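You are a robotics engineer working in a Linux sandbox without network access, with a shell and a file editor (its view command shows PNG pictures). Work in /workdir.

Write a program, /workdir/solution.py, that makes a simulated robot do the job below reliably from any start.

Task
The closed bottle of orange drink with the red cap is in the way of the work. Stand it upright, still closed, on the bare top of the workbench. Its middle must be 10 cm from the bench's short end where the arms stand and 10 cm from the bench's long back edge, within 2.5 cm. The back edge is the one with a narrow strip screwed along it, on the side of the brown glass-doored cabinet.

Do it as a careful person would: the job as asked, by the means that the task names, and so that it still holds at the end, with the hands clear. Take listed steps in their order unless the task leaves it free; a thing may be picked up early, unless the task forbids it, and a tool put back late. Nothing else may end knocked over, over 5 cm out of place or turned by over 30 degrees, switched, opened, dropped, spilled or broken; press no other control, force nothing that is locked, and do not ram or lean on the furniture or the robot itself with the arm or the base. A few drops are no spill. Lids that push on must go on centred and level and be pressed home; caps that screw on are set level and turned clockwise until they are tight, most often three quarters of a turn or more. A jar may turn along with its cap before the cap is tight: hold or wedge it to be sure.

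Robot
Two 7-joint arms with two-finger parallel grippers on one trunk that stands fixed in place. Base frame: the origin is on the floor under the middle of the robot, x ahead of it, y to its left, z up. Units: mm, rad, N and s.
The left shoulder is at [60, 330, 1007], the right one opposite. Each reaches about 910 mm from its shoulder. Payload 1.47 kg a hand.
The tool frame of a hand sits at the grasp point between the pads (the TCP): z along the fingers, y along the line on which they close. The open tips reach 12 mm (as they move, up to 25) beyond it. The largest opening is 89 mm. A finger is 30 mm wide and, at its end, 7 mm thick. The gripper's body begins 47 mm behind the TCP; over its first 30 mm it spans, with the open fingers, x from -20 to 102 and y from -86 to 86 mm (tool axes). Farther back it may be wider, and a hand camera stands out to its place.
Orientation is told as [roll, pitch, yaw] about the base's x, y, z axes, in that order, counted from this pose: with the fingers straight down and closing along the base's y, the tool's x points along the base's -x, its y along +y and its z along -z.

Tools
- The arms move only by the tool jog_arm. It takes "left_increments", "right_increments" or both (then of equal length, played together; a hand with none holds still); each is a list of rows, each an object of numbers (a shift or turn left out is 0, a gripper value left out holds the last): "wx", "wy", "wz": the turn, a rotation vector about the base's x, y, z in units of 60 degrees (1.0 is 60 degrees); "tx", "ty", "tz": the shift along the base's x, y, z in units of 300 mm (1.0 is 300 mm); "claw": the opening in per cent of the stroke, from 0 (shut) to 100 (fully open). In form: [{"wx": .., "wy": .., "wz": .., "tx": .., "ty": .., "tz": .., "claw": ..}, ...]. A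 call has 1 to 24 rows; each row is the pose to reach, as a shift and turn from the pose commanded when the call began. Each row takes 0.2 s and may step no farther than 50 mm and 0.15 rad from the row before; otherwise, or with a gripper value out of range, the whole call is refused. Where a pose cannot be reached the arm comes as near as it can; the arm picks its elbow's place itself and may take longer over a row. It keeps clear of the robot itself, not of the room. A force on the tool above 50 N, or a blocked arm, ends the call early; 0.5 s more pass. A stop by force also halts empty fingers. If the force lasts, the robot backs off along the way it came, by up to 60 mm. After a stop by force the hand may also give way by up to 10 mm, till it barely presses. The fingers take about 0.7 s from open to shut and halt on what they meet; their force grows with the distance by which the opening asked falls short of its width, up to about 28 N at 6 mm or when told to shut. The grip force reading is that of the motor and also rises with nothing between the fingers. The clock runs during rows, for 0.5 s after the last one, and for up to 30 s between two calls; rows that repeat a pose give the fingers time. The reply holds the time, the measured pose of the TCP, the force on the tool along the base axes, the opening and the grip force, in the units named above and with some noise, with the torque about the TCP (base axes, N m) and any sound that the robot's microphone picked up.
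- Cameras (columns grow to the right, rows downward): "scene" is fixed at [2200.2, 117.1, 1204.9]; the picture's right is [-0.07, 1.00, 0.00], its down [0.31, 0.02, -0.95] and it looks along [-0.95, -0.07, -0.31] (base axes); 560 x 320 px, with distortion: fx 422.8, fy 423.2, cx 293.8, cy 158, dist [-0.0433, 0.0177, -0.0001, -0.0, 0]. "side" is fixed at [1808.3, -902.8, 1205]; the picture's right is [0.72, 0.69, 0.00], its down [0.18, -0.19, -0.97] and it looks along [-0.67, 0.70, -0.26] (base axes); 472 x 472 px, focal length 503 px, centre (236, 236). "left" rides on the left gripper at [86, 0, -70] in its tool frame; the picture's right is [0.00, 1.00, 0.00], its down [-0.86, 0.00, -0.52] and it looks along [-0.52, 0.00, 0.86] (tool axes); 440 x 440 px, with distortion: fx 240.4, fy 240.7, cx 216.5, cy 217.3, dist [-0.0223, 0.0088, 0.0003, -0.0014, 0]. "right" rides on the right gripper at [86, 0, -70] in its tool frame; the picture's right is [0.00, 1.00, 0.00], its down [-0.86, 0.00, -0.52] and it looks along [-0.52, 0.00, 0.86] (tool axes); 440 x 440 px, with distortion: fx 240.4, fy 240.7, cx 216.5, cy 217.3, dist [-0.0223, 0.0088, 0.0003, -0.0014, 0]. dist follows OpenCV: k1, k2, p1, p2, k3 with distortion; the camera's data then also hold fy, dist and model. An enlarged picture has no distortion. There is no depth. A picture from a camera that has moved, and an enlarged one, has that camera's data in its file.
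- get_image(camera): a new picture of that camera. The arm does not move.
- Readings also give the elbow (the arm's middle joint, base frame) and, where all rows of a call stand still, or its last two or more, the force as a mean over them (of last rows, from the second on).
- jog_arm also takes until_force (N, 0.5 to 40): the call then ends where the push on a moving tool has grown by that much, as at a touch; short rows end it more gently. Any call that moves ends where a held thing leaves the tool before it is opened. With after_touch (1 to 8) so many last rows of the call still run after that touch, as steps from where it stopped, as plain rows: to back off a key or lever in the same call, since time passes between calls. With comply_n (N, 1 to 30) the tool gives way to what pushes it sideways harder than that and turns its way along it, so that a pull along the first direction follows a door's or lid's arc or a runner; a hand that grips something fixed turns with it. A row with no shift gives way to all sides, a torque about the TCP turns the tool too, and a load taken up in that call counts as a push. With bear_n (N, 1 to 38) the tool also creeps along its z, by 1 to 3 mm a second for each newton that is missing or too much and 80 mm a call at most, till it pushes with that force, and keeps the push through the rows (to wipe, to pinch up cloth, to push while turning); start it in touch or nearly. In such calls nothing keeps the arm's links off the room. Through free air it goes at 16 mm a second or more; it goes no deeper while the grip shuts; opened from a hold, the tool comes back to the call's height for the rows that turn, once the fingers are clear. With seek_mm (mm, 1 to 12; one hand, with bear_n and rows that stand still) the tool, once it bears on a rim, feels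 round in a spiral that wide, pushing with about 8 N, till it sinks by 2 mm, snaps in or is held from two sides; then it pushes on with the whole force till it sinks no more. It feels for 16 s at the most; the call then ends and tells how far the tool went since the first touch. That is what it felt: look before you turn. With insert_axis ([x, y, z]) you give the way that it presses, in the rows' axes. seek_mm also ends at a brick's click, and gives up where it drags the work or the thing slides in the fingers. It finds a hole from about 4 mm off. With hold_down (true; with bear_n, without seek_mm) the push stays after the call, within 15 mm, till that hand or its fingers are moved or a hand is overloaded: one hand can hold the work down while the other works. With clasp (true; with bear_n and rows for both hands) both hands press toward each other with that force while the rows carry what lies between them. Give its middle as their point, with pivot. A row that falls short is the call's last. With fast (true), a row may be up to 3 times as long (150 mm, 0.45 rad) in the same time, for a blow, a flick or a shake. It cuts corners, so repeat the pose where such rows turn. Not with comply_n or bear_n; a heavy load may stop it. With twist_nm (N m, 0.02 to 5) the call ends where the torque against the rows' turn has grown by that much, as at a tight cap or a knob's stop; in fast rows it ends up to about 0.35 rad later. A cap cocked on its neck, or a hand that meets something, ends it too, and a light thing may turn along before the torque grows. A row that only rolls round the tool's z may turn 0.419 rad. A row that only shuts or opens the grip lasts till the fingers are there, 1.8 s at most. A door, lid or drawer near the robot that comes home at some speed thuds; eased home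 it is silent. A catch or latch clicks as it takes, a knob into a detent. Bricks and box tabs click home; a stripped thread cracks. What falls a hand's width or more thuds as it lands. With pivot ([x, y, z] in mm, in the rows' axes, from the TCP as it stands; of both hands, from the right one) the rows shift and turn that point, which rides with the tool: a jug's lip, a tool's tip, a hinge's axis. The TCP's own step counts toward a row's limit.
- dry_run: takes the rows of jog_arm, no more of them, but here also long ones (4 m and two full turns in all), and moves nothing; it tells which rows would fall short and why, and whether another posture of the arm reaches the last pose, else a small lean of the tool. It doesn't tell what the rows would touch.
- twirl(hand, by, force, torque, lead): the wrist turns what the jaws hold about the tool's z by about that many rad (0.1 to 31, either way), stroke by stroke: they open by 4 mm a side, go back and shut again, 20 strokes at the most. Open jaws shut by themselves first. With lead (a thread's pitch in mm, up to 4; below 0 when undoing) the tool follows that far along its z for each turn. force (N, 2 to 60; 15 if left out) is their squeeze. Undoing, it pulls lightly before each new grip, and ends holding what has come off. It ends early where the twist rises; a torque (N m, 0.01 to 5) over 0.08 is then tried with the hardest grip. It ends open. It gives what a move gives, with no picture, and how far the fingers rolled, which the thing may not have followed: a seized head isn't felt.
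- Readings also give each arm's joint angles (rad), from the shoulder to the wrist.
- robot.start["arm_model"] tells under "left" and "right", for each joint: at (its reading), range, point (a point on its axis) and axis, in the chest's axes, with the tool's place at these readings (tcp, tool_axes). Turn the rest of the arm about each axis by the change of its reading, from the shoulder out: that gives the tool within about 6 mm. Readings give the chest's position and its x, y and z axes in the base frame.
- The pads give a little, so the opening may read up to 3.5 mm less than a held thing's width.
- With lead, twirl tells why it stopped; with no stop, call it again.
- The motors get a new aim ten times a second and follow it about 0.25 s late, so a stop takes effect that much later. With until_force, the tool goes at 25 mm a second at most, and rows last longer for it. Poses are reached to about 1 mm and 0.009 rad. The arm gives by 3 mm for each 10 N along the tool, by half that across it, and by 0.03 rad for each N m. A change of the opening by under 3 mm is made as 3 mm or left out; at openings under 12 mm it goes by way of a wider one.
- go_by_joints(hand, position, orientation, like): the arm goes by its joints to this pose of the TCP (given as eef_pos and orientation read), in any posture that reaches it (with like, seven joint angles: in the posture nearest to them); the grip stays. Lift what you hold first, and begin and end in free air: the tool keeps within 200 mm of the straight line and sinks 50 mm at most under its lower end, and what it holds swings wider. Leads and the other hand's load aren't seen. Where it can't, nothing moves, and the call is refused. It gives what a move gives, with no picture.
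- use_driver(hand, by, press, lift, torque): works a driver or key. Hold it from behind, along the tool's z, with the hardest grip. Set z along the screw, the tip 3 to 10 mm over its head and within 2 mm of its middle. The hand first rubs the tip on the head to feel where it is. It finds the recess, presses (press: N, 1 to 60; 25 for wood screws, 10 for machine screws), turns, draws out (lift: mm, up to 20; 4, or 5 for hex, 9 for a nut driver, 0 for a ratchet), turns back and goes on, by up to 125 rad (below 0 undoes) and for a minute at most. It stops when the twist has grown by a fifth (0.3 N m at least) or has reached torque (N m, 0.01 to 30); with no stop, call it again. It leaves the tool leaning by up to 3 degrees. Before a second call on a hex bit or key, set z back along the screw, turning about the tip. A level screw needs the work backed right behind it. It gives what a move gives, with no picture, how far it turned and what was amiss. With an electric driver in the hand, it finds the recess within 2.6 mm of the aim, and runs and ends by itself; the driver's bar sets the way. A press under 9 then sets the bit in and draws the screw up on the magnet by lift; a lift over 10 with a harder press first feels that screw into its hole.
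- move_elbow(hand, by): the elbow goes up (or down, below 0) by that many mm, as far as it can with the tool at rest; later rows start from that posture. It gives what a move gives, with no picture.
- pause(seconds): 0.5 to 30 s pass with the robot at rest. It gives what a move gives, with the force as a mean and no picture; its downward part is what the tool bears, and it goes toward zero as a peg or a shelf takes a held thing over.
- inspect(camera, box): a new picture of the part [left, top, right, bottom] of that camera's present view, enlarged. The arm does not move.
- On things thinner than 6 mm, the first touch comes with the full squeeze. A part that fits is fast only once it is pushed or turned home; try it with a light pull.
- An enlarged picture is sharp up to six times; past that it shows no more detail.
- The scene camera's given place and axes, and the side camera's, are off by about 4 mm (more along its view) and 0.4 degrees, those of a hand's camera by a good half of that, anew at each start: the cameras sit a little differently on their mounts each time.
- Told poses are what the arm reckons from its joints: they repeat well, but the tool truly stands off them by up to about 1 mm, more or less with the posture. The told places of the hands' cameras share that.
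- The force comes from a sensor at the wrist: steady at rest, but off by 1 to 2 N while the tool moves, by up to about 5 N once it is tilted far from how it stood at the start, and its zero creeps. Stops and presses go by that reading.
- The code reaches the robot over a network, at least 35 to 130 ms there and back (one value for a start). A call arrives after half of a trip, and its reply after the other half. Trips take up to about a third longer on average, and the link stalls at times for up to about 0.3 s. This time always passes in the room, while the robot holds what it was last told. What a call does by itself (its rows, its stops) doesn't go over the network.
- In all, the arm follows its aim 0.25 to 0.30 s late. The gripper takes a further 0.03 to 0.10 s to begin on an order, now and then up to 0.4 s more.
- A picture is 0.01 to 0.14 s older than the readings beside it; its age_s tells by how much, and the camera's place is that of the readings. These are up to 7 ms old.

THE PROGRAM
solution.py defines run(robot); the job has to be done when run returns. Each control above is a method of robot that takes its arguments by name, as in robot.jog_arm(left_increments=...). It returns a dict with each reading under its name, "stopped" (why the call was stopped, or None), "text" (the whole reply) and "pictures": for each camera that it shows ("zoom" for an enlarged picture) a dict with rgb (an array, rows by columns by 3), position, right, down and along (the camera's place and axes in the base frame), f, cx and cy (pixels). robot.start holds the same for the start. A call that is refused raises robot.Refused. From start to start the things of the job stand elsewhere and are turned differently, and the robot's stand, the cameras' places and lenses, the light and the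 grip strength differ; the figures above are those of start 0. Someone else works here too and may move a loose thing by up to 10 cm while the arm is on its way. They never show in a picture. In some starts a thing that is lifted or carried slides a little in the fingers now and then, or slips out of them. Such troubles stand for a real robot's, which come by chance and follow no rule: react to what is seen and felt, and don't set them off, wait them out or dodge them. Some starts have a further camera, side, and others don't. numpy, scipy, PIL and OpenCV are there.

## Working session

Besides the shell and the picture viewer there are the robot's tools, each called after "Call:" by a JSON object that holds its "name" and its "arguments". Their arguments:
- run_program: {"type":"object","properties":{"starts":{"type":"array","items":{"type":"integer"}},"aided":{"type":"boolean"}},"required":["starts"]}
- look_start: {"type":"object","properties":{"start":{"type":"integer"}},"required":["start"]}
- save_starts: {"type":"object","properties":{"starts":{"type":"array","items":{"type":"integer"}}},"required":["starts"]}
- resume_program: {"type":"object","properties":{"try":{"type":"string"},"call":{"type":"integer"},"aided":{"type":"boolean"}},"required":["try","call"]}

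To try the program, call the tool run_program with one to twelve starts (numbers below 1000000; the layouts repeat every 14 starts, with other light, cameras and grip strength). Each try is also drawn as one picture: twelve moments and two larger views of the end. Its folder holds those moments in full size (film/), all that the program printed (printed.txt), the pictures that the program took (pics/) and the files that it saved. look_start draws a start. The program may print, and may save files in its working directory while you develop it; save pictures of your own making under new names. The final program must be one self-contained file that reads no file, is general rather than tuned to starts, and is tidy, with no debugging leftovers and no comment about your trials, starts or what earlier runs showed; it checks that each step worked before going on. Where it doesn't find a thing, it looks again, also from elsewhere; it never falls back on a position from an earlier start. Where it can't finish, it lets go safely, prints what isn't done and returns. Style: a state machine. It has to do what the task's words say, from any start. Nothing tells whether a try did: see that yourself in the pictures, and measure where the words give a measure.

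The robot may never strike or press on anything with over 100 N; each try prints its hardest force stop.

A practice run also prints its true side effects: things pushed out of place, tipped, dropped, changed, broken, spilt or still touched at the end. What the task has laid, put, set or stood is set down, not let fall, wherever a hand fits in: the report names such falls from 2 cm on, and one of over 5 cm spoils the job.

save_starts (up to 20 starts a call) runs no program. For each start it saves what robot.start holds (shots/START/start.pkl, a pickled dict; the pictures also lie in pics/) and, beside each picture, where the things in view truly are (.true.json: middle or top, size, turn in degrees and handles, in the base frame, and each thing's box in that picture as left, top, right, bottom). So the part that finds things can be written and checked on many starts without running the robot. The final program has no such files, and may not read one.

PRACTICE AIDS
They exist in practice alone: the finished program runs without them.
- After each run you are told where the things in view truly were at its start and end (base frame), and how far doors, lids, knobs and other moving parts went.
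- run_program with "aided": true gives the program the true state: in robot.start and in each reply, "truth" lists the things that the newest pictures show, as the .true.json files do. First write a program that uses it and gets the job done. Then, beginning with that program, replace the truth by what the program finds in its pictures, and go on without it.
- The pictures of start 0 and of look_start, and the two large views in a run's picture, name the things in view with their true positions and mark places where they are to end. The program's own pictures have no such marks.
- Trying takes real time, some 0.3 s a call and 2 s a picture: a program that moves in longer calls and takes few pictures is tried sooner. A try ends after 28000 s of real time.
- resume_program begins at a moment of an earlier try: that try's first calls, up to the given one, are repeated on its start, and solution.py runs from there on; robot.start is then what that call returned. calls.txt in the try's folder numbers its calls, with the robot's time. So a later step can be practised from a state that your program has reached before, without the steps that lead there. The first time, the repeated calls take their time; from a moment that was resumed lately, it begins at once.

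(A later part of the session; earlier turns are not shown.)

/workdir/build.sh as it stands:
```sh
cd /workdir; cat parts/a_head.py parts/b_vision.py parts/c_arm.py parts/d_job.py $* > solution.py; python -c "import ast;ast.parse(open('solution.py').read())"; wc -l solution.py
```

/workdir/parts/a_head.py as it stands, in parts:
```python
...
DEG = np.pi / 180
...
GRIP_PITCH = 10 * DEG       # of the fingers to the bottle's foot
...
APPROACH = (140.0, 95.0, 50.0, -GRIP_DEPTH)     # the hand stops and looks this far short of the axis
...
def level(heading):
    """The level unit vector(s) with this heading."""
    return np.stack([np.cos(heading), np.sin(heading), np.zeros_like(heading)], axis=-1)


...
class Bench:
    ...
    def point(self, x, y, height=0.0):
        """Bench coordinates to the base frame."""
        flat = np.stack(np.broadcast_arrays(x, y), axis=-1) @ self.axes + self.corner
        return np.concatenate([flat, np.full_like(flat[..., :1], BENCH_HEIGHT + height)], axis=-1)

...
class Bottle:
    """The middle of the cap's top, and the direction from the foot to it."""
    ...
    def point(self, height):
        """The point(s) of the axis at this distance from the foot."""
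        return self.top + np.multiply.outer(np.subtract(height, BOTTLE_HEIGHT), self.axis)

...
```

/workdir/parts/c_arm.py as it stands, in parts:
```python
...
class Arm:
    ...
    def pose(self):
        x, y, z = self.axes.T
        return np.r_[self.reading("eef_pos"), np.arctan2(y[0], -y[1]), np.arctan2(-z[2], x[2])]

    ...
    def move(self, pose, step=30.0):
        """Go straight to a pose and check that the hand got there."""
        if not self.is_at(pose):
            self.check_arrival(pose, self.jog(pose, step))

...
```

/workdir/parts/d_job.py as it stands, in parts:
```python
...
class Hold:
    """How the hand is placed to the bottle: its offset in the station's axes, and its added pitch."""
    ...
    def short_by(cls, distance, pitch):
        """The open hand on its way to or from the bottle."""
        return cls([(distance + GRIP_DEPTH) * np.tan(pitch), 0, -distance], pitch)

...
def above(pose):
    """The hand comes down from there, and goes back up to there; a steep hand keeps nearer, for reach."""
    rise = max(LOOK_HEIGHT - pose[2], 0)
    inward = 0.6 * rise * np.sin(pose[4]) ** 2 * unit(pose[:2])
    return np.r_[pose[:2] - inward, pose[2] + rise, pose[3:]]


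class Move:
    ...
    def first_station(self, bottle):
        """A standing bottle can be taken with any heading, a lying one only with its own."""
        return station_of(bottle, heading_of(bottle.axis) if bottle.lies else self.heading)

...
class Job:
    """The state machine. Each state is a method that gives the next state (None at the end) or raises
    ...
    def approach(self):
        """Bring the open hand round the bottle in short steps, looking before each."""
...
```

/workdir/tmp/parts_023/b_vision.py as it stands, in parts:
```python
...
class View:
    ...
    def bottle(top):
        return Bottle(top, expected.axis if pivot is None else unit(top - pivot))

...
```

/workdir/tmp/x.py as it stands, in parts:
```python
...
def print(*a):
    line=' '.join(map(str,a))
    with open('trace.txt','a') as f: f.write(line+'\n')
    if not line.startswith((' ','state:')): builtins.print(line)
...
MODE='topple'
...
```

```bash
cd /workdir && cat > tmp/inject2.py <<'E'


# ---- development: wrong beliefs of my own making, to exercise the recovery
_traced = run
def run(robot):
    rng=np.random.default_rng(int(np.asarray(robot.start['pictures']['left']['rgb']).sum()))
    mode=MODE if MODE!='any' else rng.choice(['moved','late','relay','sweep'])
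    done=[]
    if mode=='moved':
        plan=Job.plan
        def p(self):
            if not done:
                done.append(1)
                for _ in range(50):
                    d=100*level(np.array(rng.uniform(0,7)))
                    if min(np.linalg.norm(self.bottle.point(104)+d-a.shoulder) for a in self.arms)<860: break
                self.bottle=Bottle(self.bottle.top+d); print('injected moved',-d)
            return plan(self)
        p.__name__='plan'; Job.plan=p
    if mode=='late':
        look=Job.look_at_bottle; n=[0]; blind=rng.integers(1,3)
        def l(self):
            n[0]+=1
            if n[0]==1:
                look(self); a=rng.choice([-1,1])*rng.uniform(20,100); d=-100*level(np.array(self.arm.pose[3]+a*DEG))
                self.bottle.top+=0
                self.fake=Bottle(self.bottle.top+d); print('injected late',round(a),blind)
                st=self.move.first_station(self.fake); self.arm.move(above(Hold.short_by(140,GRIP_PITCH).pose(st)))
                for dist in APPROACH[:blind]: self.arm.move(Hold.short_by(dist,GRIP_PITCH).pose(st))
                self.bottle=self.fake; self.approach(); raise Done
            look(self)
        class Done(Exception): pass
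        ap=Job.approach
        def a(self):
            if n[0]==0:
                n[0]=1; look(self); ang=rng.choice([-1,1])*rng.uniform(20,100); d=-100*level(np.array(self.arm.pose[3]+ang*DEG))
                self.bottle=Bottle(self.bottle.top+d); print('injected late',round(ang),blind)
                st=self.move.first_station(self.bottle); self.arm.move(above(Hold.short_by(140,GRIP_PITCH).pose(st)))
                for dist in APPROACH[:blind]: self.arm.move(Hold.short_by(dist,GRIP_PITCH).pose(st))
            return ap(self)
        a.__name__='approach'; Job.approach=a
    if mode=='relay':
        dest=Job.destinations
        def d(self):
            g=dest(self)
            if not done:
                done.append(1); print('injected relay'); next(g)
                for _ in range(rng.integers(0,4)): next(g,None)
            return g
        Job.destinations=d
    if mode=='sweep':
        fc=Job.find_corner
        def f(self):
            if len(done)<1+(rng.random()<.3):
                done.append(1); print('injected sweep'); return self.survey
            return fc(self)
        f.__name__='find_corner'; Job.find_corner=f
    _traced(robot)
E
mk(){ (cat tmp/trace.py; printf "\nMODE='$1'\n"; cat tmp/$2) > tmp/x.py; sh build.sh tmp/x.py; }; mk any inject2.py
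```

```text
1151 solution.py
```

Call:
{"name": "run_program", "arguments": {"starts": [410,411,413,414,415,416,417,418,419,420,421,426], "aided": true}}

```text
start 410: the program ran to its end; ended at 88 s after 85 calls; force stops 0; side effects: none; picture: runs/034_start410/film.png
truly, at the start (base frame, mm): drink bottle middle [742.0, 11.0, 832.0], turned -46.0 degrees; near bench end top [912.0, 149.0, 720.0], turned -45.0 degrees; bottle cap middle [742.0, 11.0, 922.0], turned -46.0 degrees
truly, at the end (base frame, mm): drink bottle middle [458.0, 104.0, 814.0], turned -5.0 degrees; near bench end top [912.0, 149.0, 720.0], turned -45.0 degrees; bottle cap middle [458.0, 104.0, 904.0], turned -5.0 degrees
injected relay
done: the bottle stands 100 mm from the back edge and 100 mm from the near end

start 411: the program ran to its end; ended at 66 s after 61 calls; force stops 0; side effects: none; picture: runs/034_start411/film.png
truly, at the start (base frame, mm): drink bottle middle [690.0, -234.0, 832.0], turned -124.0 degrees; near bench end top [912.0, 78.0, 720.0], turned -45.0 degrees; bottle cap middle [690.0, -234.0, 922.0], turned -124.0 degrees
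truly, at the end (base frame, mm): drink bottle middle [456.0, 37.0, 814.0], turned -92.0 degrees; near bench end top [912.0, 78.0, 720.0], turned -45.0 degrees; bottle cap middle [456.0, 37.0, 904.0], turned -92.0 degrees
injected moved [-74.5 -66.7  -0. ]
the bottle is not where it was
the bottle has slid in the fingers
done: the bottle stands 100 mm from the back edge and 102 mm from the near end

start 413: the program ran to its end; ended at 73 s after 65 calls; force stops 0; side effects: none; picture: runs/034_start413/film.png
truly, at the start (base frame, mm): drink bottle middle [753.0, -276.0, 832.0], turned 140.0 degrees; near bench end top [912.0, 78.0, 720.0], turned -45.0 degrees; bottle cap middle [753.0, -276.0, 922.0], turned 140.0 degrees
truly, at the end (base frame, mm): drink bottle middle [458.0, 40.0, 814.0], turned 178.0 degrees; near bench end top [912.0, 78.0, 720.0], turned -45.0 degrees; bottle cap middle [458.0, 40.0, 904.0], turned 178.0 degrees
injected late 30 2
the bottle is not where it was
done: the bottle stands 101 mm from the back edge and 102 mm from the near end

start 414: the program ran to its end; ended at 72 s after 66 calls; force stops 0; side effects: none; picture: runs/034_start414/film.png
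truly, at the start (base frame, mm): drink bottle middle [676.0, -257.0, 832.0], turned 78.0 degrees; near bench end top [841.0, 78.0, 720.0], turned -45.0 degrees; bottle cap middle [676.0, -257.0, 922.0], turned 78.0 degrees; wooden hand plane middle [752.0, 299.0, 755.0], turned -33.0 degrees
truly, at the end (base frame, mm): drink bottle middle [393.0, 34.0, 814.0], turned 129.0 degrees; near bench end top [841.0, 78.0, 720.0], turned -45.0 degrees; bottle cap middle [393.0, 34.0, 904.0], turned 130.0 degrees
injected moved [ 4.4 99.9 -0. ]
the bottle is not where it was
the bottle has slid in the fingers
done: the bottle stands 101 mm from the back edge and 99 mm from the near end

start 415: the program ran to its end; ended at 74 s after 67 calls; force stops 0; side effects: none; picture: runs/034_start415/film.png
truly, at the start (base frame, mm): drink bottle middle [822.0, 69.0, 832.0], turned -93.0 degrees; near bench end top [877.0, 113.0, 720.0], turned -45.0 degrees; bottle cap middle [822.0, 69.0, 922.0], turned -93.0 degrees
truly, at the end (base frame, mm): drink bottle middle [424.0, 73.0, 814.0], turned -76.0 degrees; near bench end top [877.0, 113.0, 720.0], turned -45.0 degrees; bottle cap middle [424.0, 73.0, 904.0], turned -76.0 degrees
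injected sweep
done: the bottle stands 99 mm from the back edge and 100 mm from the near end

start 416: the program ran to its end; ended at 86 s after 71 calls; force stops 0; side effects: none; picture: runs/034_start416/film.png
truly, at the start (base frame, mm): drink bottle middle [803.0, -215.0, 832.0], turned 53.0 degrees; near bench end top [877.0, 113.0, 720.0], turned -45.0 degrees; bottle cap middle [803.0, -215.0, 922.0], turned 53.0 degrees; wooden hand plane middle [788.0, 334.0, 755.0], turned -33.0 degrees
truly, at the end (base frame, mm): drink bottle middle [425.0, 77.0, 814.0], turned 93.0 degrees; near bench end top [877.0, 113.0, 720.0], turned -45.0 degrees; bottle cap middle [425.0, 77.0, 904.0], turned 93.0 degrees
injected late -87 1
the bottle is not where it was
done: the bottle stands 101 mm from the back edge and 100 mm from the near end

start 417: the program ran to its end; ended at 74 s after 66 calls; force stops 0; side effects: none; picture: runs/034_start417/film.png
truly, at the start (base frame, mm): drink bottle middle [699.0, -154.0, 832.0], turned 128.0 degrees; near bench end top [891.0, -28.0, 720.0], turned -135.0 degrees
truly, at the end (base frame, mm): drink bottle middle [854.0, 427.0, 814.0], turned -173.0 degrees; near bench end top [891.0, -28.0, 720.0], turned -135.0 degrees; bottle cap middle [854.0, 427.0, 904.0], turned -173.0 degrees
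injected late 100 1
the bottle is not where it was
done: the bottle stands 99 mm from the back edge and 101 mm from the near end

start 418: the program ran to its end; ended at 73 s after 66 calls; force stops 0; side effects: none; picture: runs/034_start418/film.png
truly, at the start (base frame, mm): drink bottle middle [753.0, -90.0, 832.0], turned 22.0 degrees; near bench end top [947.0, 114.0, 720.0], turned -45.0 degrees; bottle cap middle [753.0, -90.0, 922.0], turned 22.0 degrees
truly, at the end (base frame, mm): drink bottle middle [494.0, 77.0, 814.0], turned 45.0 degrees; near bench end top [947.0, 114.0, 720.0], turned -45.0 degrees; bottle cap middle [494.0, 77.0, 904.0], turned 45.0 degrees
injected sweep
done: the bottle stands 102 mm from the back edge and 100 mm from the near end

start 419: the program ran to its end; ended at 63 s after 57 calls; force stops 0; side effects: none; picture: runs/034_start419/film.png
truly, at the start (base frame, mm): drink bottle middle [702.0, 48.0, 832.0], turned -141.0 degrees; near bench end top [877.0, 113.0, 720.0], turned -45.0 degrees; bottle cap middle [702.0, 48.0, 922.0], turned -141.0 degrees
truly, at the end (base frame, mm): drink bottle middle [426.0, 78.0, 814.0], turned -124.0 degrees; near bench end top [877.0, 113.0, 720.0], turned -45.0 degrees; bottle cap middle [426.0, 78.0, 904.0], turned -124.0 degrees
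injected moved [99.4 11.2 -0. ]
the bottle is not where it was
done: the bottle stands 99 mm from the back edge and 101 mm from the near end

start 420: the program ran to its end; ended at 80 s after 71 calls; force stops 0; side effects: none; picture: runs/034_start420/film.png
truly, at the start (base frame, mm): drink bottle middle [875.0, -82.0, 832.0], turned -66.0 degrees; near bench end top [841.0, 78.0, 720.0], turned -45.0 degrees; wooden hand plane middle [752.0, 299.0, 755.0], turned -33.0 degrees; bottle cap middle [875.0, -82.0, 922.0], turned -66.0 degrees
truly, at the end (base frame, mm): drink bottle middle [391.0, 40.0, 814.0], turned 26.0 degrees; near bench end top [841.0, 78.0, 720.0], turned -45.0 degrees; bottle cap middle [391.0, 40.0, 904.0], turned 26.0 degrees
injected sweep
done: the bottle stands 98 mm from the back edge and 99 mm from the near end

start 421: the program ran to its end; ended at 111 s after 95 calls; force stops 0; side effects: none; picture: runs/034_start421/film.png
truly, at the start (base frame, mm): drink bottle middle [677.0, -307.0, 832.0], turned 161.0 degrees; near bench end top [877.0, 113.0, 720.0], turned -45.0 degrees; bottle cap middle [677.0, -307.0, 922.0], turned 161.0 degrees
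truly, at the end (base frame, mm): drink bottle middle [425.0, 73.0, 814.0], turned -154.0 degrees; near bench end top [877.0, 113.0, 720.0], turned -45.0 degrees; bottle cap middle [425.0, 73.0, 904.0], turned -154.0 degrees
injected relay
done: the bottle stands 99 mm from the back edge and 103 mm from the near end

start 426: the program ran to its end; ended at 73 s after 68 calls; force stops 0; side effects: none; picture: runs/034_start426/film.png
truly, at the start (base frame, mm): drink bottle middle [696.0, 469.0, 832.0], turned 33.0 degrees; near bench end top [590.0, 700.0, 720.0], turned 0.0 degrees; bottle cap middle [696.0, 469.0, 922.0], turned 33.0 degrees; wooden hand plane middle [371.0, 793.0, 755.0], turned 12.0 degrees
truly, at the end (base frame, mm): drink bottle middle [299.0, 352.0, 814.0], turned 42.0 degrees; near bench end top [590.0, 700.0, 720.0], turned 0.0 degrees; bottle cap middle [299.0, 352.0, 904.0], turned 42.0 degrees
injected sweep
done: the bottle stands 101 mm from the back edge and 101 mm from the near end
```

View /workdir/runs/034_start421/film.png

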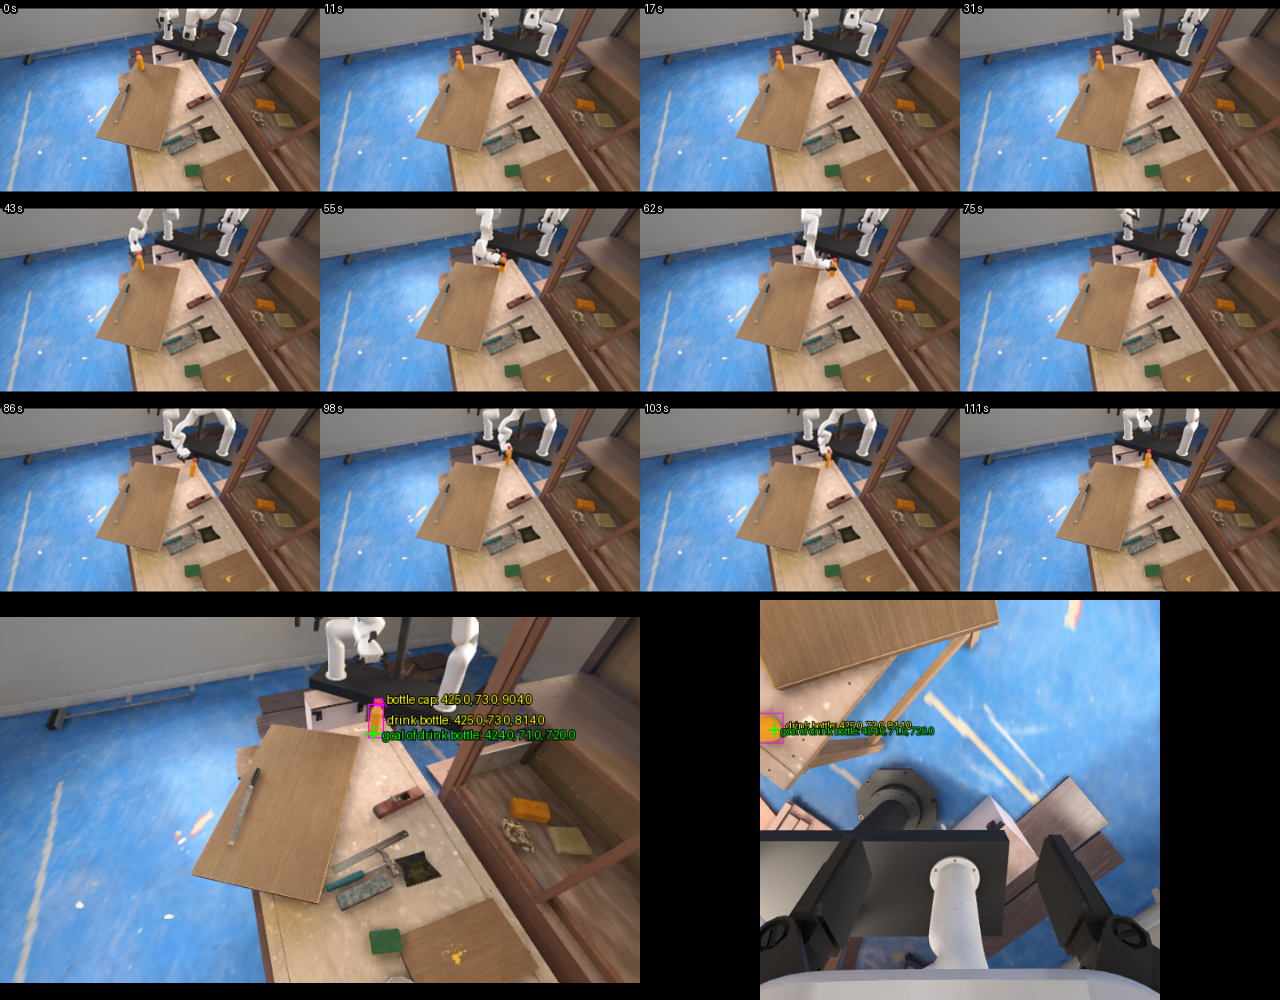

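```bash
cd /workdir && mk(){ (cat tmp/trace.py; printf "\nMODE='$1'\n"; cat tmp/$2) > tmp/x.py; sh build.sh tmp/x.py; }; mk side inject.py
```

```text
1119 solution.py
```

Call:
{"name": "run_program", "arguments": {"starts": [422,423,424,425,427,428,429,430,431,432,433,440], "aided": true}}

```text
start 422: the program ran to its end; ended at 123 s after 124 calls; force stops 0; side effects: none; picture: runs/035_start422/film.png
truly, at the start (base frame, mm): drink bottle middle [787.0, -309.0, 832.0], turned 34.0 degrees; near bench end top [841.0, 78.0, 720.0], turned -45.0 degrees; bottle cap middle [787.0, -309.0, 922.0], turned 34.0 degrees
truly, at the end (base frame, mm): drink bottle middle [390.0, 37.0, 814.0], turned 111.0 degrees; near bench end top [841.0, 78.0, 720.0], turned -45.0 degrees; bottle cap middle [390.0, 37.0, 904.0], turned 111.0 degrees
injected
the bottle has slid in the fingers
injected side at leg 3
the bottle has slid in the fingers
the hold has become poor: the bottle is set down here
the bottle has slid in the fingers
the hold has become poor: the bottle is set down here
done: the bottle stands 100 mm from the back edge and 99 mm from the near end

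start 423: the program ran to its end; ended at 103 s after 102 calls; force stops 0; side effects: none; picture: runs/035_start423/film.png
truly, at the start (base frame, mm): drink bottle middle [728.0, -336.0, 832.0], turned 104.0 degrees; near bench end top [841.0, 78.0, 720.0], turned -45.0 degrees; bottle cap middle [728.0, -336.0, 922.0], turned 104.0 degrees
truly, at the end (base frame, mm): drink bottle middle [394.0, 37.0, 814.0], turned 168.0 degrees; near bench end top [841.0, 78.0, 720.0], turned -45.0 degrees; bottle cap middle [394.0, 37.0, 904.0], turned 168.0 degrees
injected
the bottle has slid in the fingers
injected side at leg 3
the bottle has slid in the fingers
the bottle has slid in the fingers
the hold has become poor: the bottle is set down here
the bottle has slid in the fingers
the bottle has slid in the fingers
done: the bottle stands 101 mm from the back edge and 98 mm from the near end

start 424: the program ran to its end; ended at 110 s after 103 calls; force stops 0; side effects: none; picture: runs/035_start424/film.png
truly, at the start (base frame, mm): drink bottle middle [742.0, 11.0, 832.0], turned -46.0 degrees; near bench end top [912.0, 149.0, 720.0], turned -45.0 degrees; bottle cap middle [742.0, 11.0, 922.0], turned -46.0 degrees
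truly, at the end (base frame, mm): drink bottle middle [470.0, 116.0, 814.0], turned 151.0 degrees; near bench end top [912.0, 149.0, 720.0], turned -45.0 degrees; bottle cap middle [470.0, 116.0, 904.0], turned 151.0 degrees
injected
the bottle has slid in the fingers
injected side at leg 4
trouble: the bottle has left its place in the fingers
the bottle has slid in the fingers
done: the bottle stands 100 mm from the back edge and 110 mm from the near end

start 425: the program ran to its end; ended at 247 s after 289 calls; force stops 0; side effects: drink tipped; drink was dropped, not set down; picture: runs/035_start425/film.png
truly, at the start (base frame, mm): drink bottle middle [690.0, -234.0, 832.0], turned -124.0 degrees; near bench end top [912.0, 78.0, 720.0], turned -45.0 degrees; bottle cap middle [690.0, -234.0, 922.0], turned -124.0 degrees
truly, at the end (base frame, mm): drink bottle middle [617.0, 320.0, 28.0], turned 13.0 degrees; near bench end top [912.0, 78.0, 720.0], turned -45.0 degrees; wooden hand plane middle [823.0, 299.0, 755.0], turned -33.0 degrees
injected
the bottle has slid in the fingers
injected side at leg 4
trouble: the bottle is not in view
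trouble: the bottle was not found
trouble: the bottle was not found
trouble: the bottle was not found
trouble: the bottle was not found
trouble: the bottle was not found
trouble: the bottle was not found
trouble: the bottle was not found
not done: the bottle has not been stood in its place (the bottle was not found)

start 427: the program ran to its end; ended at 110 s after 104 calls; force stops 0; side effects: none; picture: runs/035_start427/film.png
truly, at the start (base frame, mm): drink bottle middle [753.0, -276.0, 832.0], turned 140.0 degrees; near bench end top [912.0, 78.0, 720.0], turned -45.0 degrees; bottle cap middle [753.0, -276.0, 922.0], turned 140.0 degrees; wooden hand plane middle [823.0, 299.0, 755.0], turned -33.0 degrees
truly, at the end (base frame, mm): drink bottle middle [459.0, 42.0, 814.0], turned 158.0 degrees; bottle cap middle [459.0, 42.0, 904.0], turned 158.0 degrees
the bottle has slid in the fingers
injected
the bottle has slid in the fingers
injected side at leg 4
done: the bottle stands 100 mm from the back edge and 98 mm from the near end

start 428: the program ran to its end; ended at 120 s after 106 calls; force stops 0; side effects: none; picture: runs/035_start428/film.png
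truly, at the start (base frame, mm): drink bottle middle [676.0, -257.0, 832.0], turned 78.0 degrees; near bench end top [841.0, 78.0, 720.0], turned -45.0 degrees; bottle cap middle [676.0, -257.0, 922.0], turned 78.0 degrees; wooden hand plane middle [752.0, 299.0, 755.0], turned -33.0 degrees
truly, at the end (base frame, mm): drink bottle middle [387.0, 37.0, 814.0], turned 138.0 degrees; near bench end top [841.0, 78.0, 720.0], turned -45.0 degrees; bottle cap middle [387.0, 37.0, 904.0], turned 138.0 degrees
injected
the bottle has slid in the fingers
injected side at leg 4
the bottle has slid in the fingers
done: the bottle stands 101 mm from the back edge and 102 mm from the near end

start 429: the program ran to its end; ended at 108 s after 100 calls; force stops 0; side effects: none; picture: runs/035_start429/film.png
truly, at the start (base frame, mm): drink bottle middle [822.0, 70.0, 832.0], turned -93.0 degrees; near bench end top [877.0, 113.0, 720.0], turned -45.0 degrees; bottle cap middle [822.0, 70.0, 922.0], turned -93.0 degrees
truly, at the end (base frame, mm): drink bottle middle [424.0, 73.0, 814.0], turned -85.0 degrees; near bench end top [877.0, 113.0, 720.0], turned -45.0 degrees; bottle cap middle [424.0, 73.0, 904.0], turned -85.0 degrees
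the bottle has slid in the fingers
injected
trouble: the bottle has left its place in the fingers
done: the bottle stands 102 mm from the back edge and 101 mm from the near end

start 430: the program ran to its end; ended at 127 s after 122 calls; force stops 0; side effects: none; picture: runs/035_start430/film.png
truly, at the start (base frame, mm): drink bottle middle [803.0, -215.0, 832.0], turned 53.0 degrees; near bench end top [877.0, 113.0, 720.0], turned -45.0 degrees; wooden hand plane middle [788.0, 334.0, 755.0], turned -33.0 degrees; bottle cap middle [803.0, -215.0, 922.0], turned 53.0 degrees
truly, at the end (base frame, mm): drink bottle middle [423.0, 74.0, 814.0], turned -117.0 degrees; near bench end top [877.0, 113.0, 720.0], turned -45.0 degrees; bottle cap middle [423.0, 74.0, 904.0], turned -117.0 degrees
injected
the bottle has slid in the fingers
injected side at leg 2
the bottle has slid in the fingers
the hold has become poor: the bottle is set down here
trouble: the bottle is not in view
done: the bottle stands 103 mm from the back edge and 101 mm from the near end

start 431: the program ran to its end; ended at 104 s after 94 calls; force stops 0; side effects: none; picture: runs/035_start431/film.png
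truly, at the start (base frame, mm): drink bottle middle [699.0, -154.0, 832.0], turned 128.0 degrees; near bench end top [891.0, -28.0, 720.0], turned -135.0 degrees
truly, at the end (base frame, mm): drink bottle middle [851.0, 422.0, 814.0], turned 174.0 degrees; near bench end top [891.0, -28.0, 720.0], turned -135.0 degrees; bottle cap middle [851.0, 422.0, 904.0], turned 174.0 degrees
injected
the bottle has slid in the fingers
injected side at leg 2
the bottle has slid in the fingers
the hold has become poor: the bottle is set down here
done: the bottle stands 97 mm from the back edge and 99 mm from the near end

start 432: the program ran to its end; ended at 122 s after 131 calls; force stops 0; side effects: drink tipped; drink was dropped, not set down; drink bottle was let fall 107 cm into its place; picture: runs/035_start432/film.png
truly, at the start (base frame, mm): drink bottle middle [753.0, -90.0, 832.0], turned 22.0 degrees; near bench end top [947.0, 114.0, 720.0], turned -45.0 degrees; bottle cap middle [753.0, -90.0, 922.0], turned 22.0 degrees
truly, at the end (base frame, mm): drink bottle middle [357.0, -493.0, 28.0], turned -13.0 degrees; near bench end top [947.0, 114.0, 720.0], turned -45.0 degrees; wooden hand plane middle [858.0, 334.0, 755.0], turned -33.0 degrees
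injected
the bottle has slid in the fingers
injected side at leg 3
trouble: the bottle is not in view
trouble: no arm can take the bottle toward its place
trouble: no arm can take the bottle toward its place
trouble: no arm can take the bottle toward its place
trouble: no arm can take the bottle toward its place
trouble: no arm can take the bottle toward its place
trouble: no arm can take the bottle toward its place
not done: the bottle has not been stood in its place (no arm can take the bottle toward its place)

start 433: the program ran to its end; ended at 189 s after 242 calls; force stops 0; side effects: drink tipped; picture: runs/035_start433/film.png
truly, at the start (base frame, mm): drink bottle middle [702.0, 48.0, 832.0], turned -141.0 degrees; near bench end top [877.0, 113.0, 720.0], turned -45.0 degrees; bottle cap middle [702.0, 48.0, 922.0], turned -141.0 degrees; wooden hand plane middle [788.0, 334.0, 755.0], turned -33.0 degrees
truly, at the end (base frame, mm): drink bottle middle [296.0, 240.0, 28.0], turned -22.0 degrees; near bench end top [877.0, 113.0, 720.0], turned -45.0 degrees; wooden hand plane middle [788.0, 334.0, 755.0], turned -33.0 degrees; left sliding glass door middle [795.0, 702.0, 1185.0], slid to 0.0 (shut 0.0, open 440.0); steel rule middle [1033.0, 319.0, 721.0], turned -34.0 degrees; bent glue spreader middle [1021.0, 492.0, 737.0], turned -46.0 degrees
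truly, parts that move: left sliding glass door slides from 0 (shut) to 440 (open) mm: 0 at the start, 0 to 0 on the way, 0 at the end
the bottle has slid in the fingers
injected
trouble: the bottle has left its place in the fingers
trouble: the bottle was not found
trouble: the bottle was not found
trouble: the bottle was not found
trouble: the bottle was not found
trouble: the bottle was not found
trouble: the bottle was not found
trouble: the bottle was not found
not done: the bottle has not been stood in its place (the bottle was not found)

start 440: the program ran to its end; ended at 108 s after 109 calls; force stops 0; side effects: none; picture: runs/035_start440/film.png
truly, at the start (base frame, mm): drink bottle middle [696.0, 469.0, 832.0], turned 33.0 degrees; near bench end top [590.0, 700.0, 720.0], turned 0.0 degrees; bottle cap middle [696.0, 469.0, 922.0], turned 33.0 degrees; wooden hand plane middle [371.0, 793.0, 755.0], turned 12.0 degrees
truly, at the end (base frame, mm): drink bottle middle [299.0, 350.0, 814.0], turned 111.0 degrees; near bench end top [590.0, 700.0, 720.0], turned 0.0 degrees; bottle cap middle [299.0, 350.0, 904.0], turned 111.0 degrees
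the bottle has slid in the fingers
injected
the bottle has slid in the fingers
injected side at leg 4
the bottle has slid in the fingers
trouble: the bottle has left its place in the fingers
the bottle has slid in the fingers
the bottle has slid in the fingers
done: the bottle stands 101 mm from the back edge and 102 mm from the near end
```

```bash
cd /workdir && sh build.sh && python - <<'E'
import ast,re,collections
src=open('solution.py').read(); t=ast.parse(src)
words=collections.Counter(re.findall(r'[A-Za-z_]\w*',re.sub(r'""".*?"""|#[^\n]*','',src,flags=re.S)))
print('once:',[w for n in ast.walk(t) for w in ([n.name] if isinstance(n,(ast.FunctionDef,ast.ClassDef)) else [n.id] if isinstance(n,ast.Name) and isinstance(n.ctx,ast.Store) else [n.attr] if isinstance(n,ast.Attribute) and isinstance(n.ctx,ast.Store) else [n.arg] if isinstance(n,ast.arg) else [n.name] if isinstance(n,ast.alias) else []) if words[w]==1])
for f in ast.walk(t):
    if isinstance(f,ast.FunctionDef):
        st={n.id for n in ast.walk(f) if isinstance(n,ast.Name) and isinstance(n.ctx,ast.Store)}|{a.arg for a in f.args.args}; ld={n.id for n in ast.walk(f) if isinstance(n,ast.Name) and isinstance(n.ctx,ast.Load)}
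        if st-ld-{'_','self'}: print(f.name,st-ld)
print([ (i+1,len(l)) for i,l in enumerate(src.splitlines()) if len(l)>120])
print(re.findall(r'.*(?:truth|trial|start \d|debug|open\().*',src))
E
sed -n '/^class Planner/,/^    def travel/p' solution.py
```

```text
1057 solution.py
once: ['numpy']
[]
[]
class Planner:
    """Chooses postures and ways that keep the arms in reach and clear of the room and each other."""

    def __init__(self, arms):
        self.arms, self.bench = arms, None

    def other(self, arm):
        return next(each for each in self.arms if each is not arm)

    def clearance(self, arm, joints, floor, hand_floor):
        """The least gap of each posture to the robot itself, the cabinet and two heights:
        `floor` for the links and `hand_floor` for the hand."""
        balls = arm.balls(joints)
        other = self.other(arm)
        to_other = np.linalg.norm(balls[:, :, None] - other.balls(other.joints[None]), axis=-1) - Arm.RADII
        to_mast = np.linalg.norm(balls[..., :2] - (-90, 0), axis=-1) - 30
        gaps = [to_other.min(axis=-1) - ARM_GAP, to_mast,
                balls[..., 2] - np.where(np.arange(len(Arm.RADII)) < Arm.LINKS, floor, hand_floor)]
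        for each in self.arms:
            offset = balls - each.shoulder
            offset[..., 2] = np.maximum(offset[..., 2], 0)
            to_column = np.linalg.norm(offset, axis=-1) - 65
            if each is arm:
                to_column[:, :3] = np.inf
            gaps.append(to_column if each is arm else to_column - ARM_GAP)
        if self.bench is not None:
            outside = (self.bench.coordinates(balls) - CABINET_CORNER) * (1, -1)
            gaps.append(np.linalg.norm(np.maximum(outside, 0), axis=-1))
        return (np.minimum.reduce(gaps) - Arm.RADII).min(axis=1)

    def way_is_free(self, arm, start, end):
        """Whether the arm can swing between two postures above everything on the bench."""
        gaps = self.clearance(arm, np.linspace(start, end, 30), FREE_HEIGHT, FREE_HEIGHT)
        return gaps.min() >= min(10, gaps[0] - 3, gaps[-1] - 3)

    def home(self, arm):
        """A pose in front of the arm's own shoulder, out of the other arm's way."""
        return np.array([350, 330 * arm.side, HOME_HEIGHT, 0, 75 * DEG])

    def route(self, arm, joints):
        """The postures to pass on the way to this one, or None. If the direct way is not free, it leads
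        by home, by a pose high over one of its ends, or by a posture near the halfway one."""
        if self.way_is_free(arm, arm.joints, joints):
            return [joints]
        ends = arm.chain(np.array([arm.joints, joints]))[2]
        stops = np.array([self.home(arm)] + [np.r_[end[:2], HOME_HEIGHT, heading_of(end - arm.shoulder), pitch]
                                             for end, pitch in product(ends, (30 * DEG, 70 * DEG))])
        _, high, ease = arm.postures(stops)
        bends = np.array([(*bend, 0, 0, 0) for bend in product((0, -0.5, 0.5), repeat=4)])
        halfway = np.clip((arm.joints + joints) / 2 + bends, arm.lowest + 0.2, arm.highest - 0.2)
        for vias in (high[ease > 0], halfway):
            vias = vias[self.clearance(arm, vias, FREE_HEIGHT, FREE_HEIGHT) > 10]
            detours = np.abs(vias - arm.joints).sum(axis=1) + np.abs(vias - joints).sum(axis=1)
            for via in vias[np.argsort(detours, kind="stable")]:
                if self.way_is_free(arm, arm.joints, via) and self.way_is_free(arm, via, joints):
                    return [via, joints]
        return None

    def travel(self, arm, ways, merits=0.0):
```

Call:
{"name": "run_program", "arguments": {"starts": [2000,2001,2002,2003,2004,2005,2006,2007,2008,2009,2010,2011]}}

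```text
start 2000: the program ran to its end; ended at 67 s after 57 calls; force stops 0; side effects: none; picture: runs/036_start2000/film.png
truly, at the start (base frame, mm): drink bottle middle [753.0, -90.0, 832.0], turned 22.0 degrees; near bench end top [947.0, 114.0, 720.0], turned -45.0 degrees; bottle cap middle [753.0, -90.0, 922.0], turned 22.0 degrees
truly, at the end (base frame, mm): drink bottle middle [493.0, 74.0, 814.0], turned 45.0 degrees; near bench end top [947.0, 114.0, 720.0], turned -45.0 degrees; bottle cap middle [493.0, 74.0, 904.0], turned 45.0 degrees
state: survey
state: find_corner
state: find_bottle
state: plan
state: approach
state: grasp
state: carry
state: set_down
state: release
state: verify
done: the bottle stands 99 mm from the back edge and 101 mm from the near end

start 2001: the program ran to its end; ended at 59 s after 53 calls; force stops 0; side effects: none; picture: runs/036_start2001/film.png
truly, at the start (base frame, mm): drink bottle middle [702.0, 48.0, 832.0], turned -141.0 degrees; near bench end top [877.0, 113.0, 720.0], turned -45.0 degrees; bottle cap middle [702.0, 48.0, 922.0], turned -141.0 degrees; wooden hand plane middle [788.0, 334.0, 755.0], turned -33.0 degrees
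truly, at the end (base frame, mm): drink bottle middle [429.0, 76.0, 814.0], turned -123.0 degrees; near bench end top [877.0, 113.0, 720.0], turned -45.0 degrees; bottle cap middle [429.0, 76.0, 904.0], turned -123.0 degrees
state: survey
state: find_corner
state: find_bottle
state: plan
state: approach
state: grasp
state: carry
state: set_down
state: release
state: verify
done: the bottle stands 99 mm from the back edge and 100 mm from the near end

start 2002: the program ran to its end; ended at 63 s after 59 calls; force stops 0; side effects: none; picture: runs/036_start2002/film.png
truly, at the start (base frame, mm): drink bottle middle [875.0, -82.0, 832.0], turned -66.0 degrees; near bench end top [841.0, 78.0, 720.0], turned -45.0 degrees
truly, at the end (base frame, mm): drink bottle middle [393.0, 38.0, 814.0], turned 26.0 degrees; near bench end top [841.0, 78.0, 720.0], turned -45.0 degrees; bottle cap middle [393.0, 38.0, 904.0], turned 26.0 degrees
state: survey
state: find_corner
state: find_bottle
state: plan
state: approach
state: grasp
state: carry
state: set_down
state: release
state: verify
done: the bottle stands 98 mm from the back edge and 99 mm from the near end

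start 2003: the program ran to its end; ended at 65 s after 57 calls; force stops 0; side effects: none; picture: runs/036_start2003/film.png
truly, at the start (base frame, mm): drink bottle middle [678.0, -307.0, 832.0], turned 161.0 degrees; near bench end top [877.0, 113.0, 720.0], turned -45.0 degrees; bottle cap middle [678.0, -307.0, 922.0], turned 161.0 degrees
truly, at the end (base frame, mm): drink bottle middle [422.0, 79.0, 814.0], turned -155.0 degrees; near bench end top [877.0, 113.0, 720.0], turned -45.0 degrees; bottle cap middle [422.0, 79.0, 904.0], turned -155.0 degrees
state: survey
state: find_corner
state: find_bottle
state: plan
state: approach
state: grasp
state: carry
state: set_down
state: release
state: verify
done: the bottle stands 100 mm from the back edge and 98 mm from the near end

start 2004: the program ran to its end; ended at 66 s after 61 calls; force stops 0; side effects: none; picture: runs/036_start2004/film.png
truly, at the start (base frame, mm): drink bottle middle [787.0, -309.0, 832.0], turned 34.0 degrees; near bench end top [841.0, 78.0, 720.0], turned -45.0 degrees; bottle cap middle [787.0, -309.0, 922.0], turned 34.0 degrees
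truly, at the end (base frame, mm): drink bottle middle [394.0, 35.0, 814.0], turned 109.0 degrees; near bench end top [841.0, 78.0, 720.0], turned -45.0 degrees; bottle cap middle [394.0, 35.0, 904.0], turned 109.0 degrees
state: survey
state: find_corner
state: find_bottle
state: plan
state: approach
state: grasp
state: carry
state: set_down
state: release
state: verify
done: the bottle stands 99 mm from the back edge and 99 mm from the near end

start 2005: the program ran to its end; ended at 64 s after 61 calls; force stops 0; side effects: none; picture: runs/036_start2005/film.png
truly, at the start (base frame, mm): drink bottle middle [728.0, -336.0, 832.0], turned 104.0 degrees; near bench end top [841.0, 78.0, 720.0], turned -45.0 degrees; bottle cap middle [728.0, -336.0, 922.0], turned 104.0 degrees; wooden hand plane middle [752.0, 299.0, 755.0], turned -33.0 degrees
truly, at the end (base frame, mm): drink bottle middle [394.0, 40.0, 814.0], turned 168.0 degrees; near bench end top [841.0, 78.0, 720.0], turned -45.0 degrees; bottle cap middle [394.0, 40.0, 904.0], turned 168.0 degrees
state: survey
state: find_corner
state: find_bottle
state: plan
state: approach
state: grasp
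state: carry
state: set_down
state: release
state: verify
done: the bottle stands 99 mm from the back edge and 101 mm from the near end

start 2006: the program ran to its end; ended at 57 s after 52 calls; force stops 0; side effects: none; picture: runs/036_start2006/film.png
truly, at the start (base frame, mm): drink bottle middle [742.0, 11.0, 832.0], turned -46.0 degrees; near bench end top [912.0, 149.0, 720.0], turned -45.0 degrees; bottle cap middle [742.0, 11.0, 922.0], turned -46.0 degrees
truly, at the end (base frame, mm): drink bottle middle [461.0, 111.0, 814.0], turned -20.0 degrees; near bench end top [912.0, 149.0, 720.0], turned -45.0 degrees; bottle cap middle [461.0, 111.0, 904.0], turned -20.0 degrees
state: survey
state: find_corner
state: find_bottle
state: plan
state: approach
state: grasp
state: carry
state: set_down
state: release
state: verify
done: the bottle stands 99 mm from the back edge and 99 mm from the near end

start 2007: the program ran to its end; ended at 68 s after 62 calls; force stops 0; side effects: none; picture: runs/036_start2007/film.png
truly, at the start (base frame, mm): drink bottle middle [690.0, -234.0, 832.0], turned -124.0 degrees; near bench end top [912.0, 78.0, 720.0], turned -45.0 degrees; bottle cap middle [690.0, -234.0, 922.0], turned -124.0 degrees
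truly, at the end (base frame, mm): drink bottle middle [465.0, 41.0, 814.0], turned -92.0 degrees; near bench end top [912.0, 78.0, 720.0], turned -45.0 degrees; bottle cap middle [465.0, 41.0, 904.0], turned -92.0 degrees
state: survey
state: find_corner
state: find_bottle
state: plan
state: approach
state: grasp
state: carry
the bottle has slid in the fingers
the bottle has slid in the fingers
the bottle has slid in the fingers
state: set_down
state: release
state: verify
done: the bottle stands 106 mm from the back edge and 102 mm from the near end

start 2008: the program ran to its end; ended at 65 s after 57 calls; force stops 0; side effects: none; picture: runs/036_start2008/film.png
truly, at the start (base frame, mm): drink bottle middle [696.0, 469.0, 832.0], turned 33.0 degrees; near bench end top [590.0, 700.0, 720.0], turned 0.0 degrees; bottle cap middle [696.0, 469.0, 922.0], turned 33.0 degrees; wooden hand plane middle [371.0, 793.0, 755.0], turned 12.0 degrees
truly, at the end (base frame, mm): drink bottle middle [302.0, 353.0, 814.0], turned -17.0 degrees; near bench end top [590.0, 700.0, 720.0], turned 0.0 degrees; bottle cap middle [302.0, 353.0, 904.0], turned -17.0 degrees
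state: survey
state: find_corner
state: find_bottle
state: plan
state: approach
state: grasp
state: carry
state: set_down
state: release
state: verify
done: the bottle stands 102 mm from the back edge and 98 mm from the near end

start 2009: the program ran to its end; ended at 66 s after 59 calls; force stops 0; side effects: none; picture: runs/036_start2009/film.png
truly, at the start (base frame, mm): drink bottle middle [753.0, -276.0, 832.0], turned 140.0 degrees; near bench end top [912.0, 78.0, 720.0], turned -45.0 degrees; bottle cap middle [753.0, -276.0, 922.0], turned 140.0 degrees
truly, at the end (base frame, mm): drink bottle middle [461.0, 40.0, 814.0], turned 178.0 degrees; near bench end top [912.0, 78.0, 720.0], turned -45.0 degrees; bottle cap middle [461.0, 40.0, 904.0], turned 178.0 degrees
state: survey
state: find_corner
state: find_bottle
state: plan
state: approach
state: grasp
state: carry
state: set_down
state: release
state: verify
done: the bottle stands 101 mm from the back edge and 102 mm from the near end

start 2010: the program ran to its end; ended at 64 s after 58 calls; force stops 0; side effects: none; picture: runs/036_start2010/film.png
truly, at the start (base frame, mm): drink bottle middle [676.0, -257.0, 832.0], turned 78.0 degrees; near bench end top [841.0, 78.0, 720.0], turned -45.0 degrees; bottle cap middle [676.0, -257.0, 922.0], turned 78.0 degrees
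truly, at the end (base frame, mm): drink bottle middle [389.0, 37.0, 814.0], turned 134.0 degrees; near bench end top [841.0, 78.0, 720.0], turned -45.0 degrees; bottle cap middle [389.0, 37.0, 904.0], turned 134.0 degrees
state: survey
state: find_corner
state: find_bottle
state: plan
state: approach
state: grasp
state: carry
state: set_down
state: release
state: verify
done: the bottle stands 100 mm from the back edge and 99 mm from the near end

start 2011: the program ran to its end; ended at 61 s after 55 calls; force stops 0; side effects: none; picture: runs/036_start2011/film.png
truly, at the start (base frame, mm): drink bottle middle [822.0, 70.0, 832.0], turned -93.0 degrees; near bench end top [877.0, 113.0, 720.0], turned -45.0 degrees; bottle cap middle [822.0, 70.0, 922.0], turned -93.0 degrees
truly, at the end (base frame, mm): drink bottle middle [424.0, 69.0, 814.0], turned -80.0 degrees; near bench end top [877.0, 113.0, 720.0], turned -45.0 degrees; bottle cap middle [424.0, 69.0, 904.0], turned -80.0 degrees
state: survey
state: find_corner
state: find_bottle
state: plan
state: approach
state: grasp
state: carry
state: set_down
state: release
state: verify
done: the bottle stands 101 mm from the back edge and 99 mm from the near end
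```

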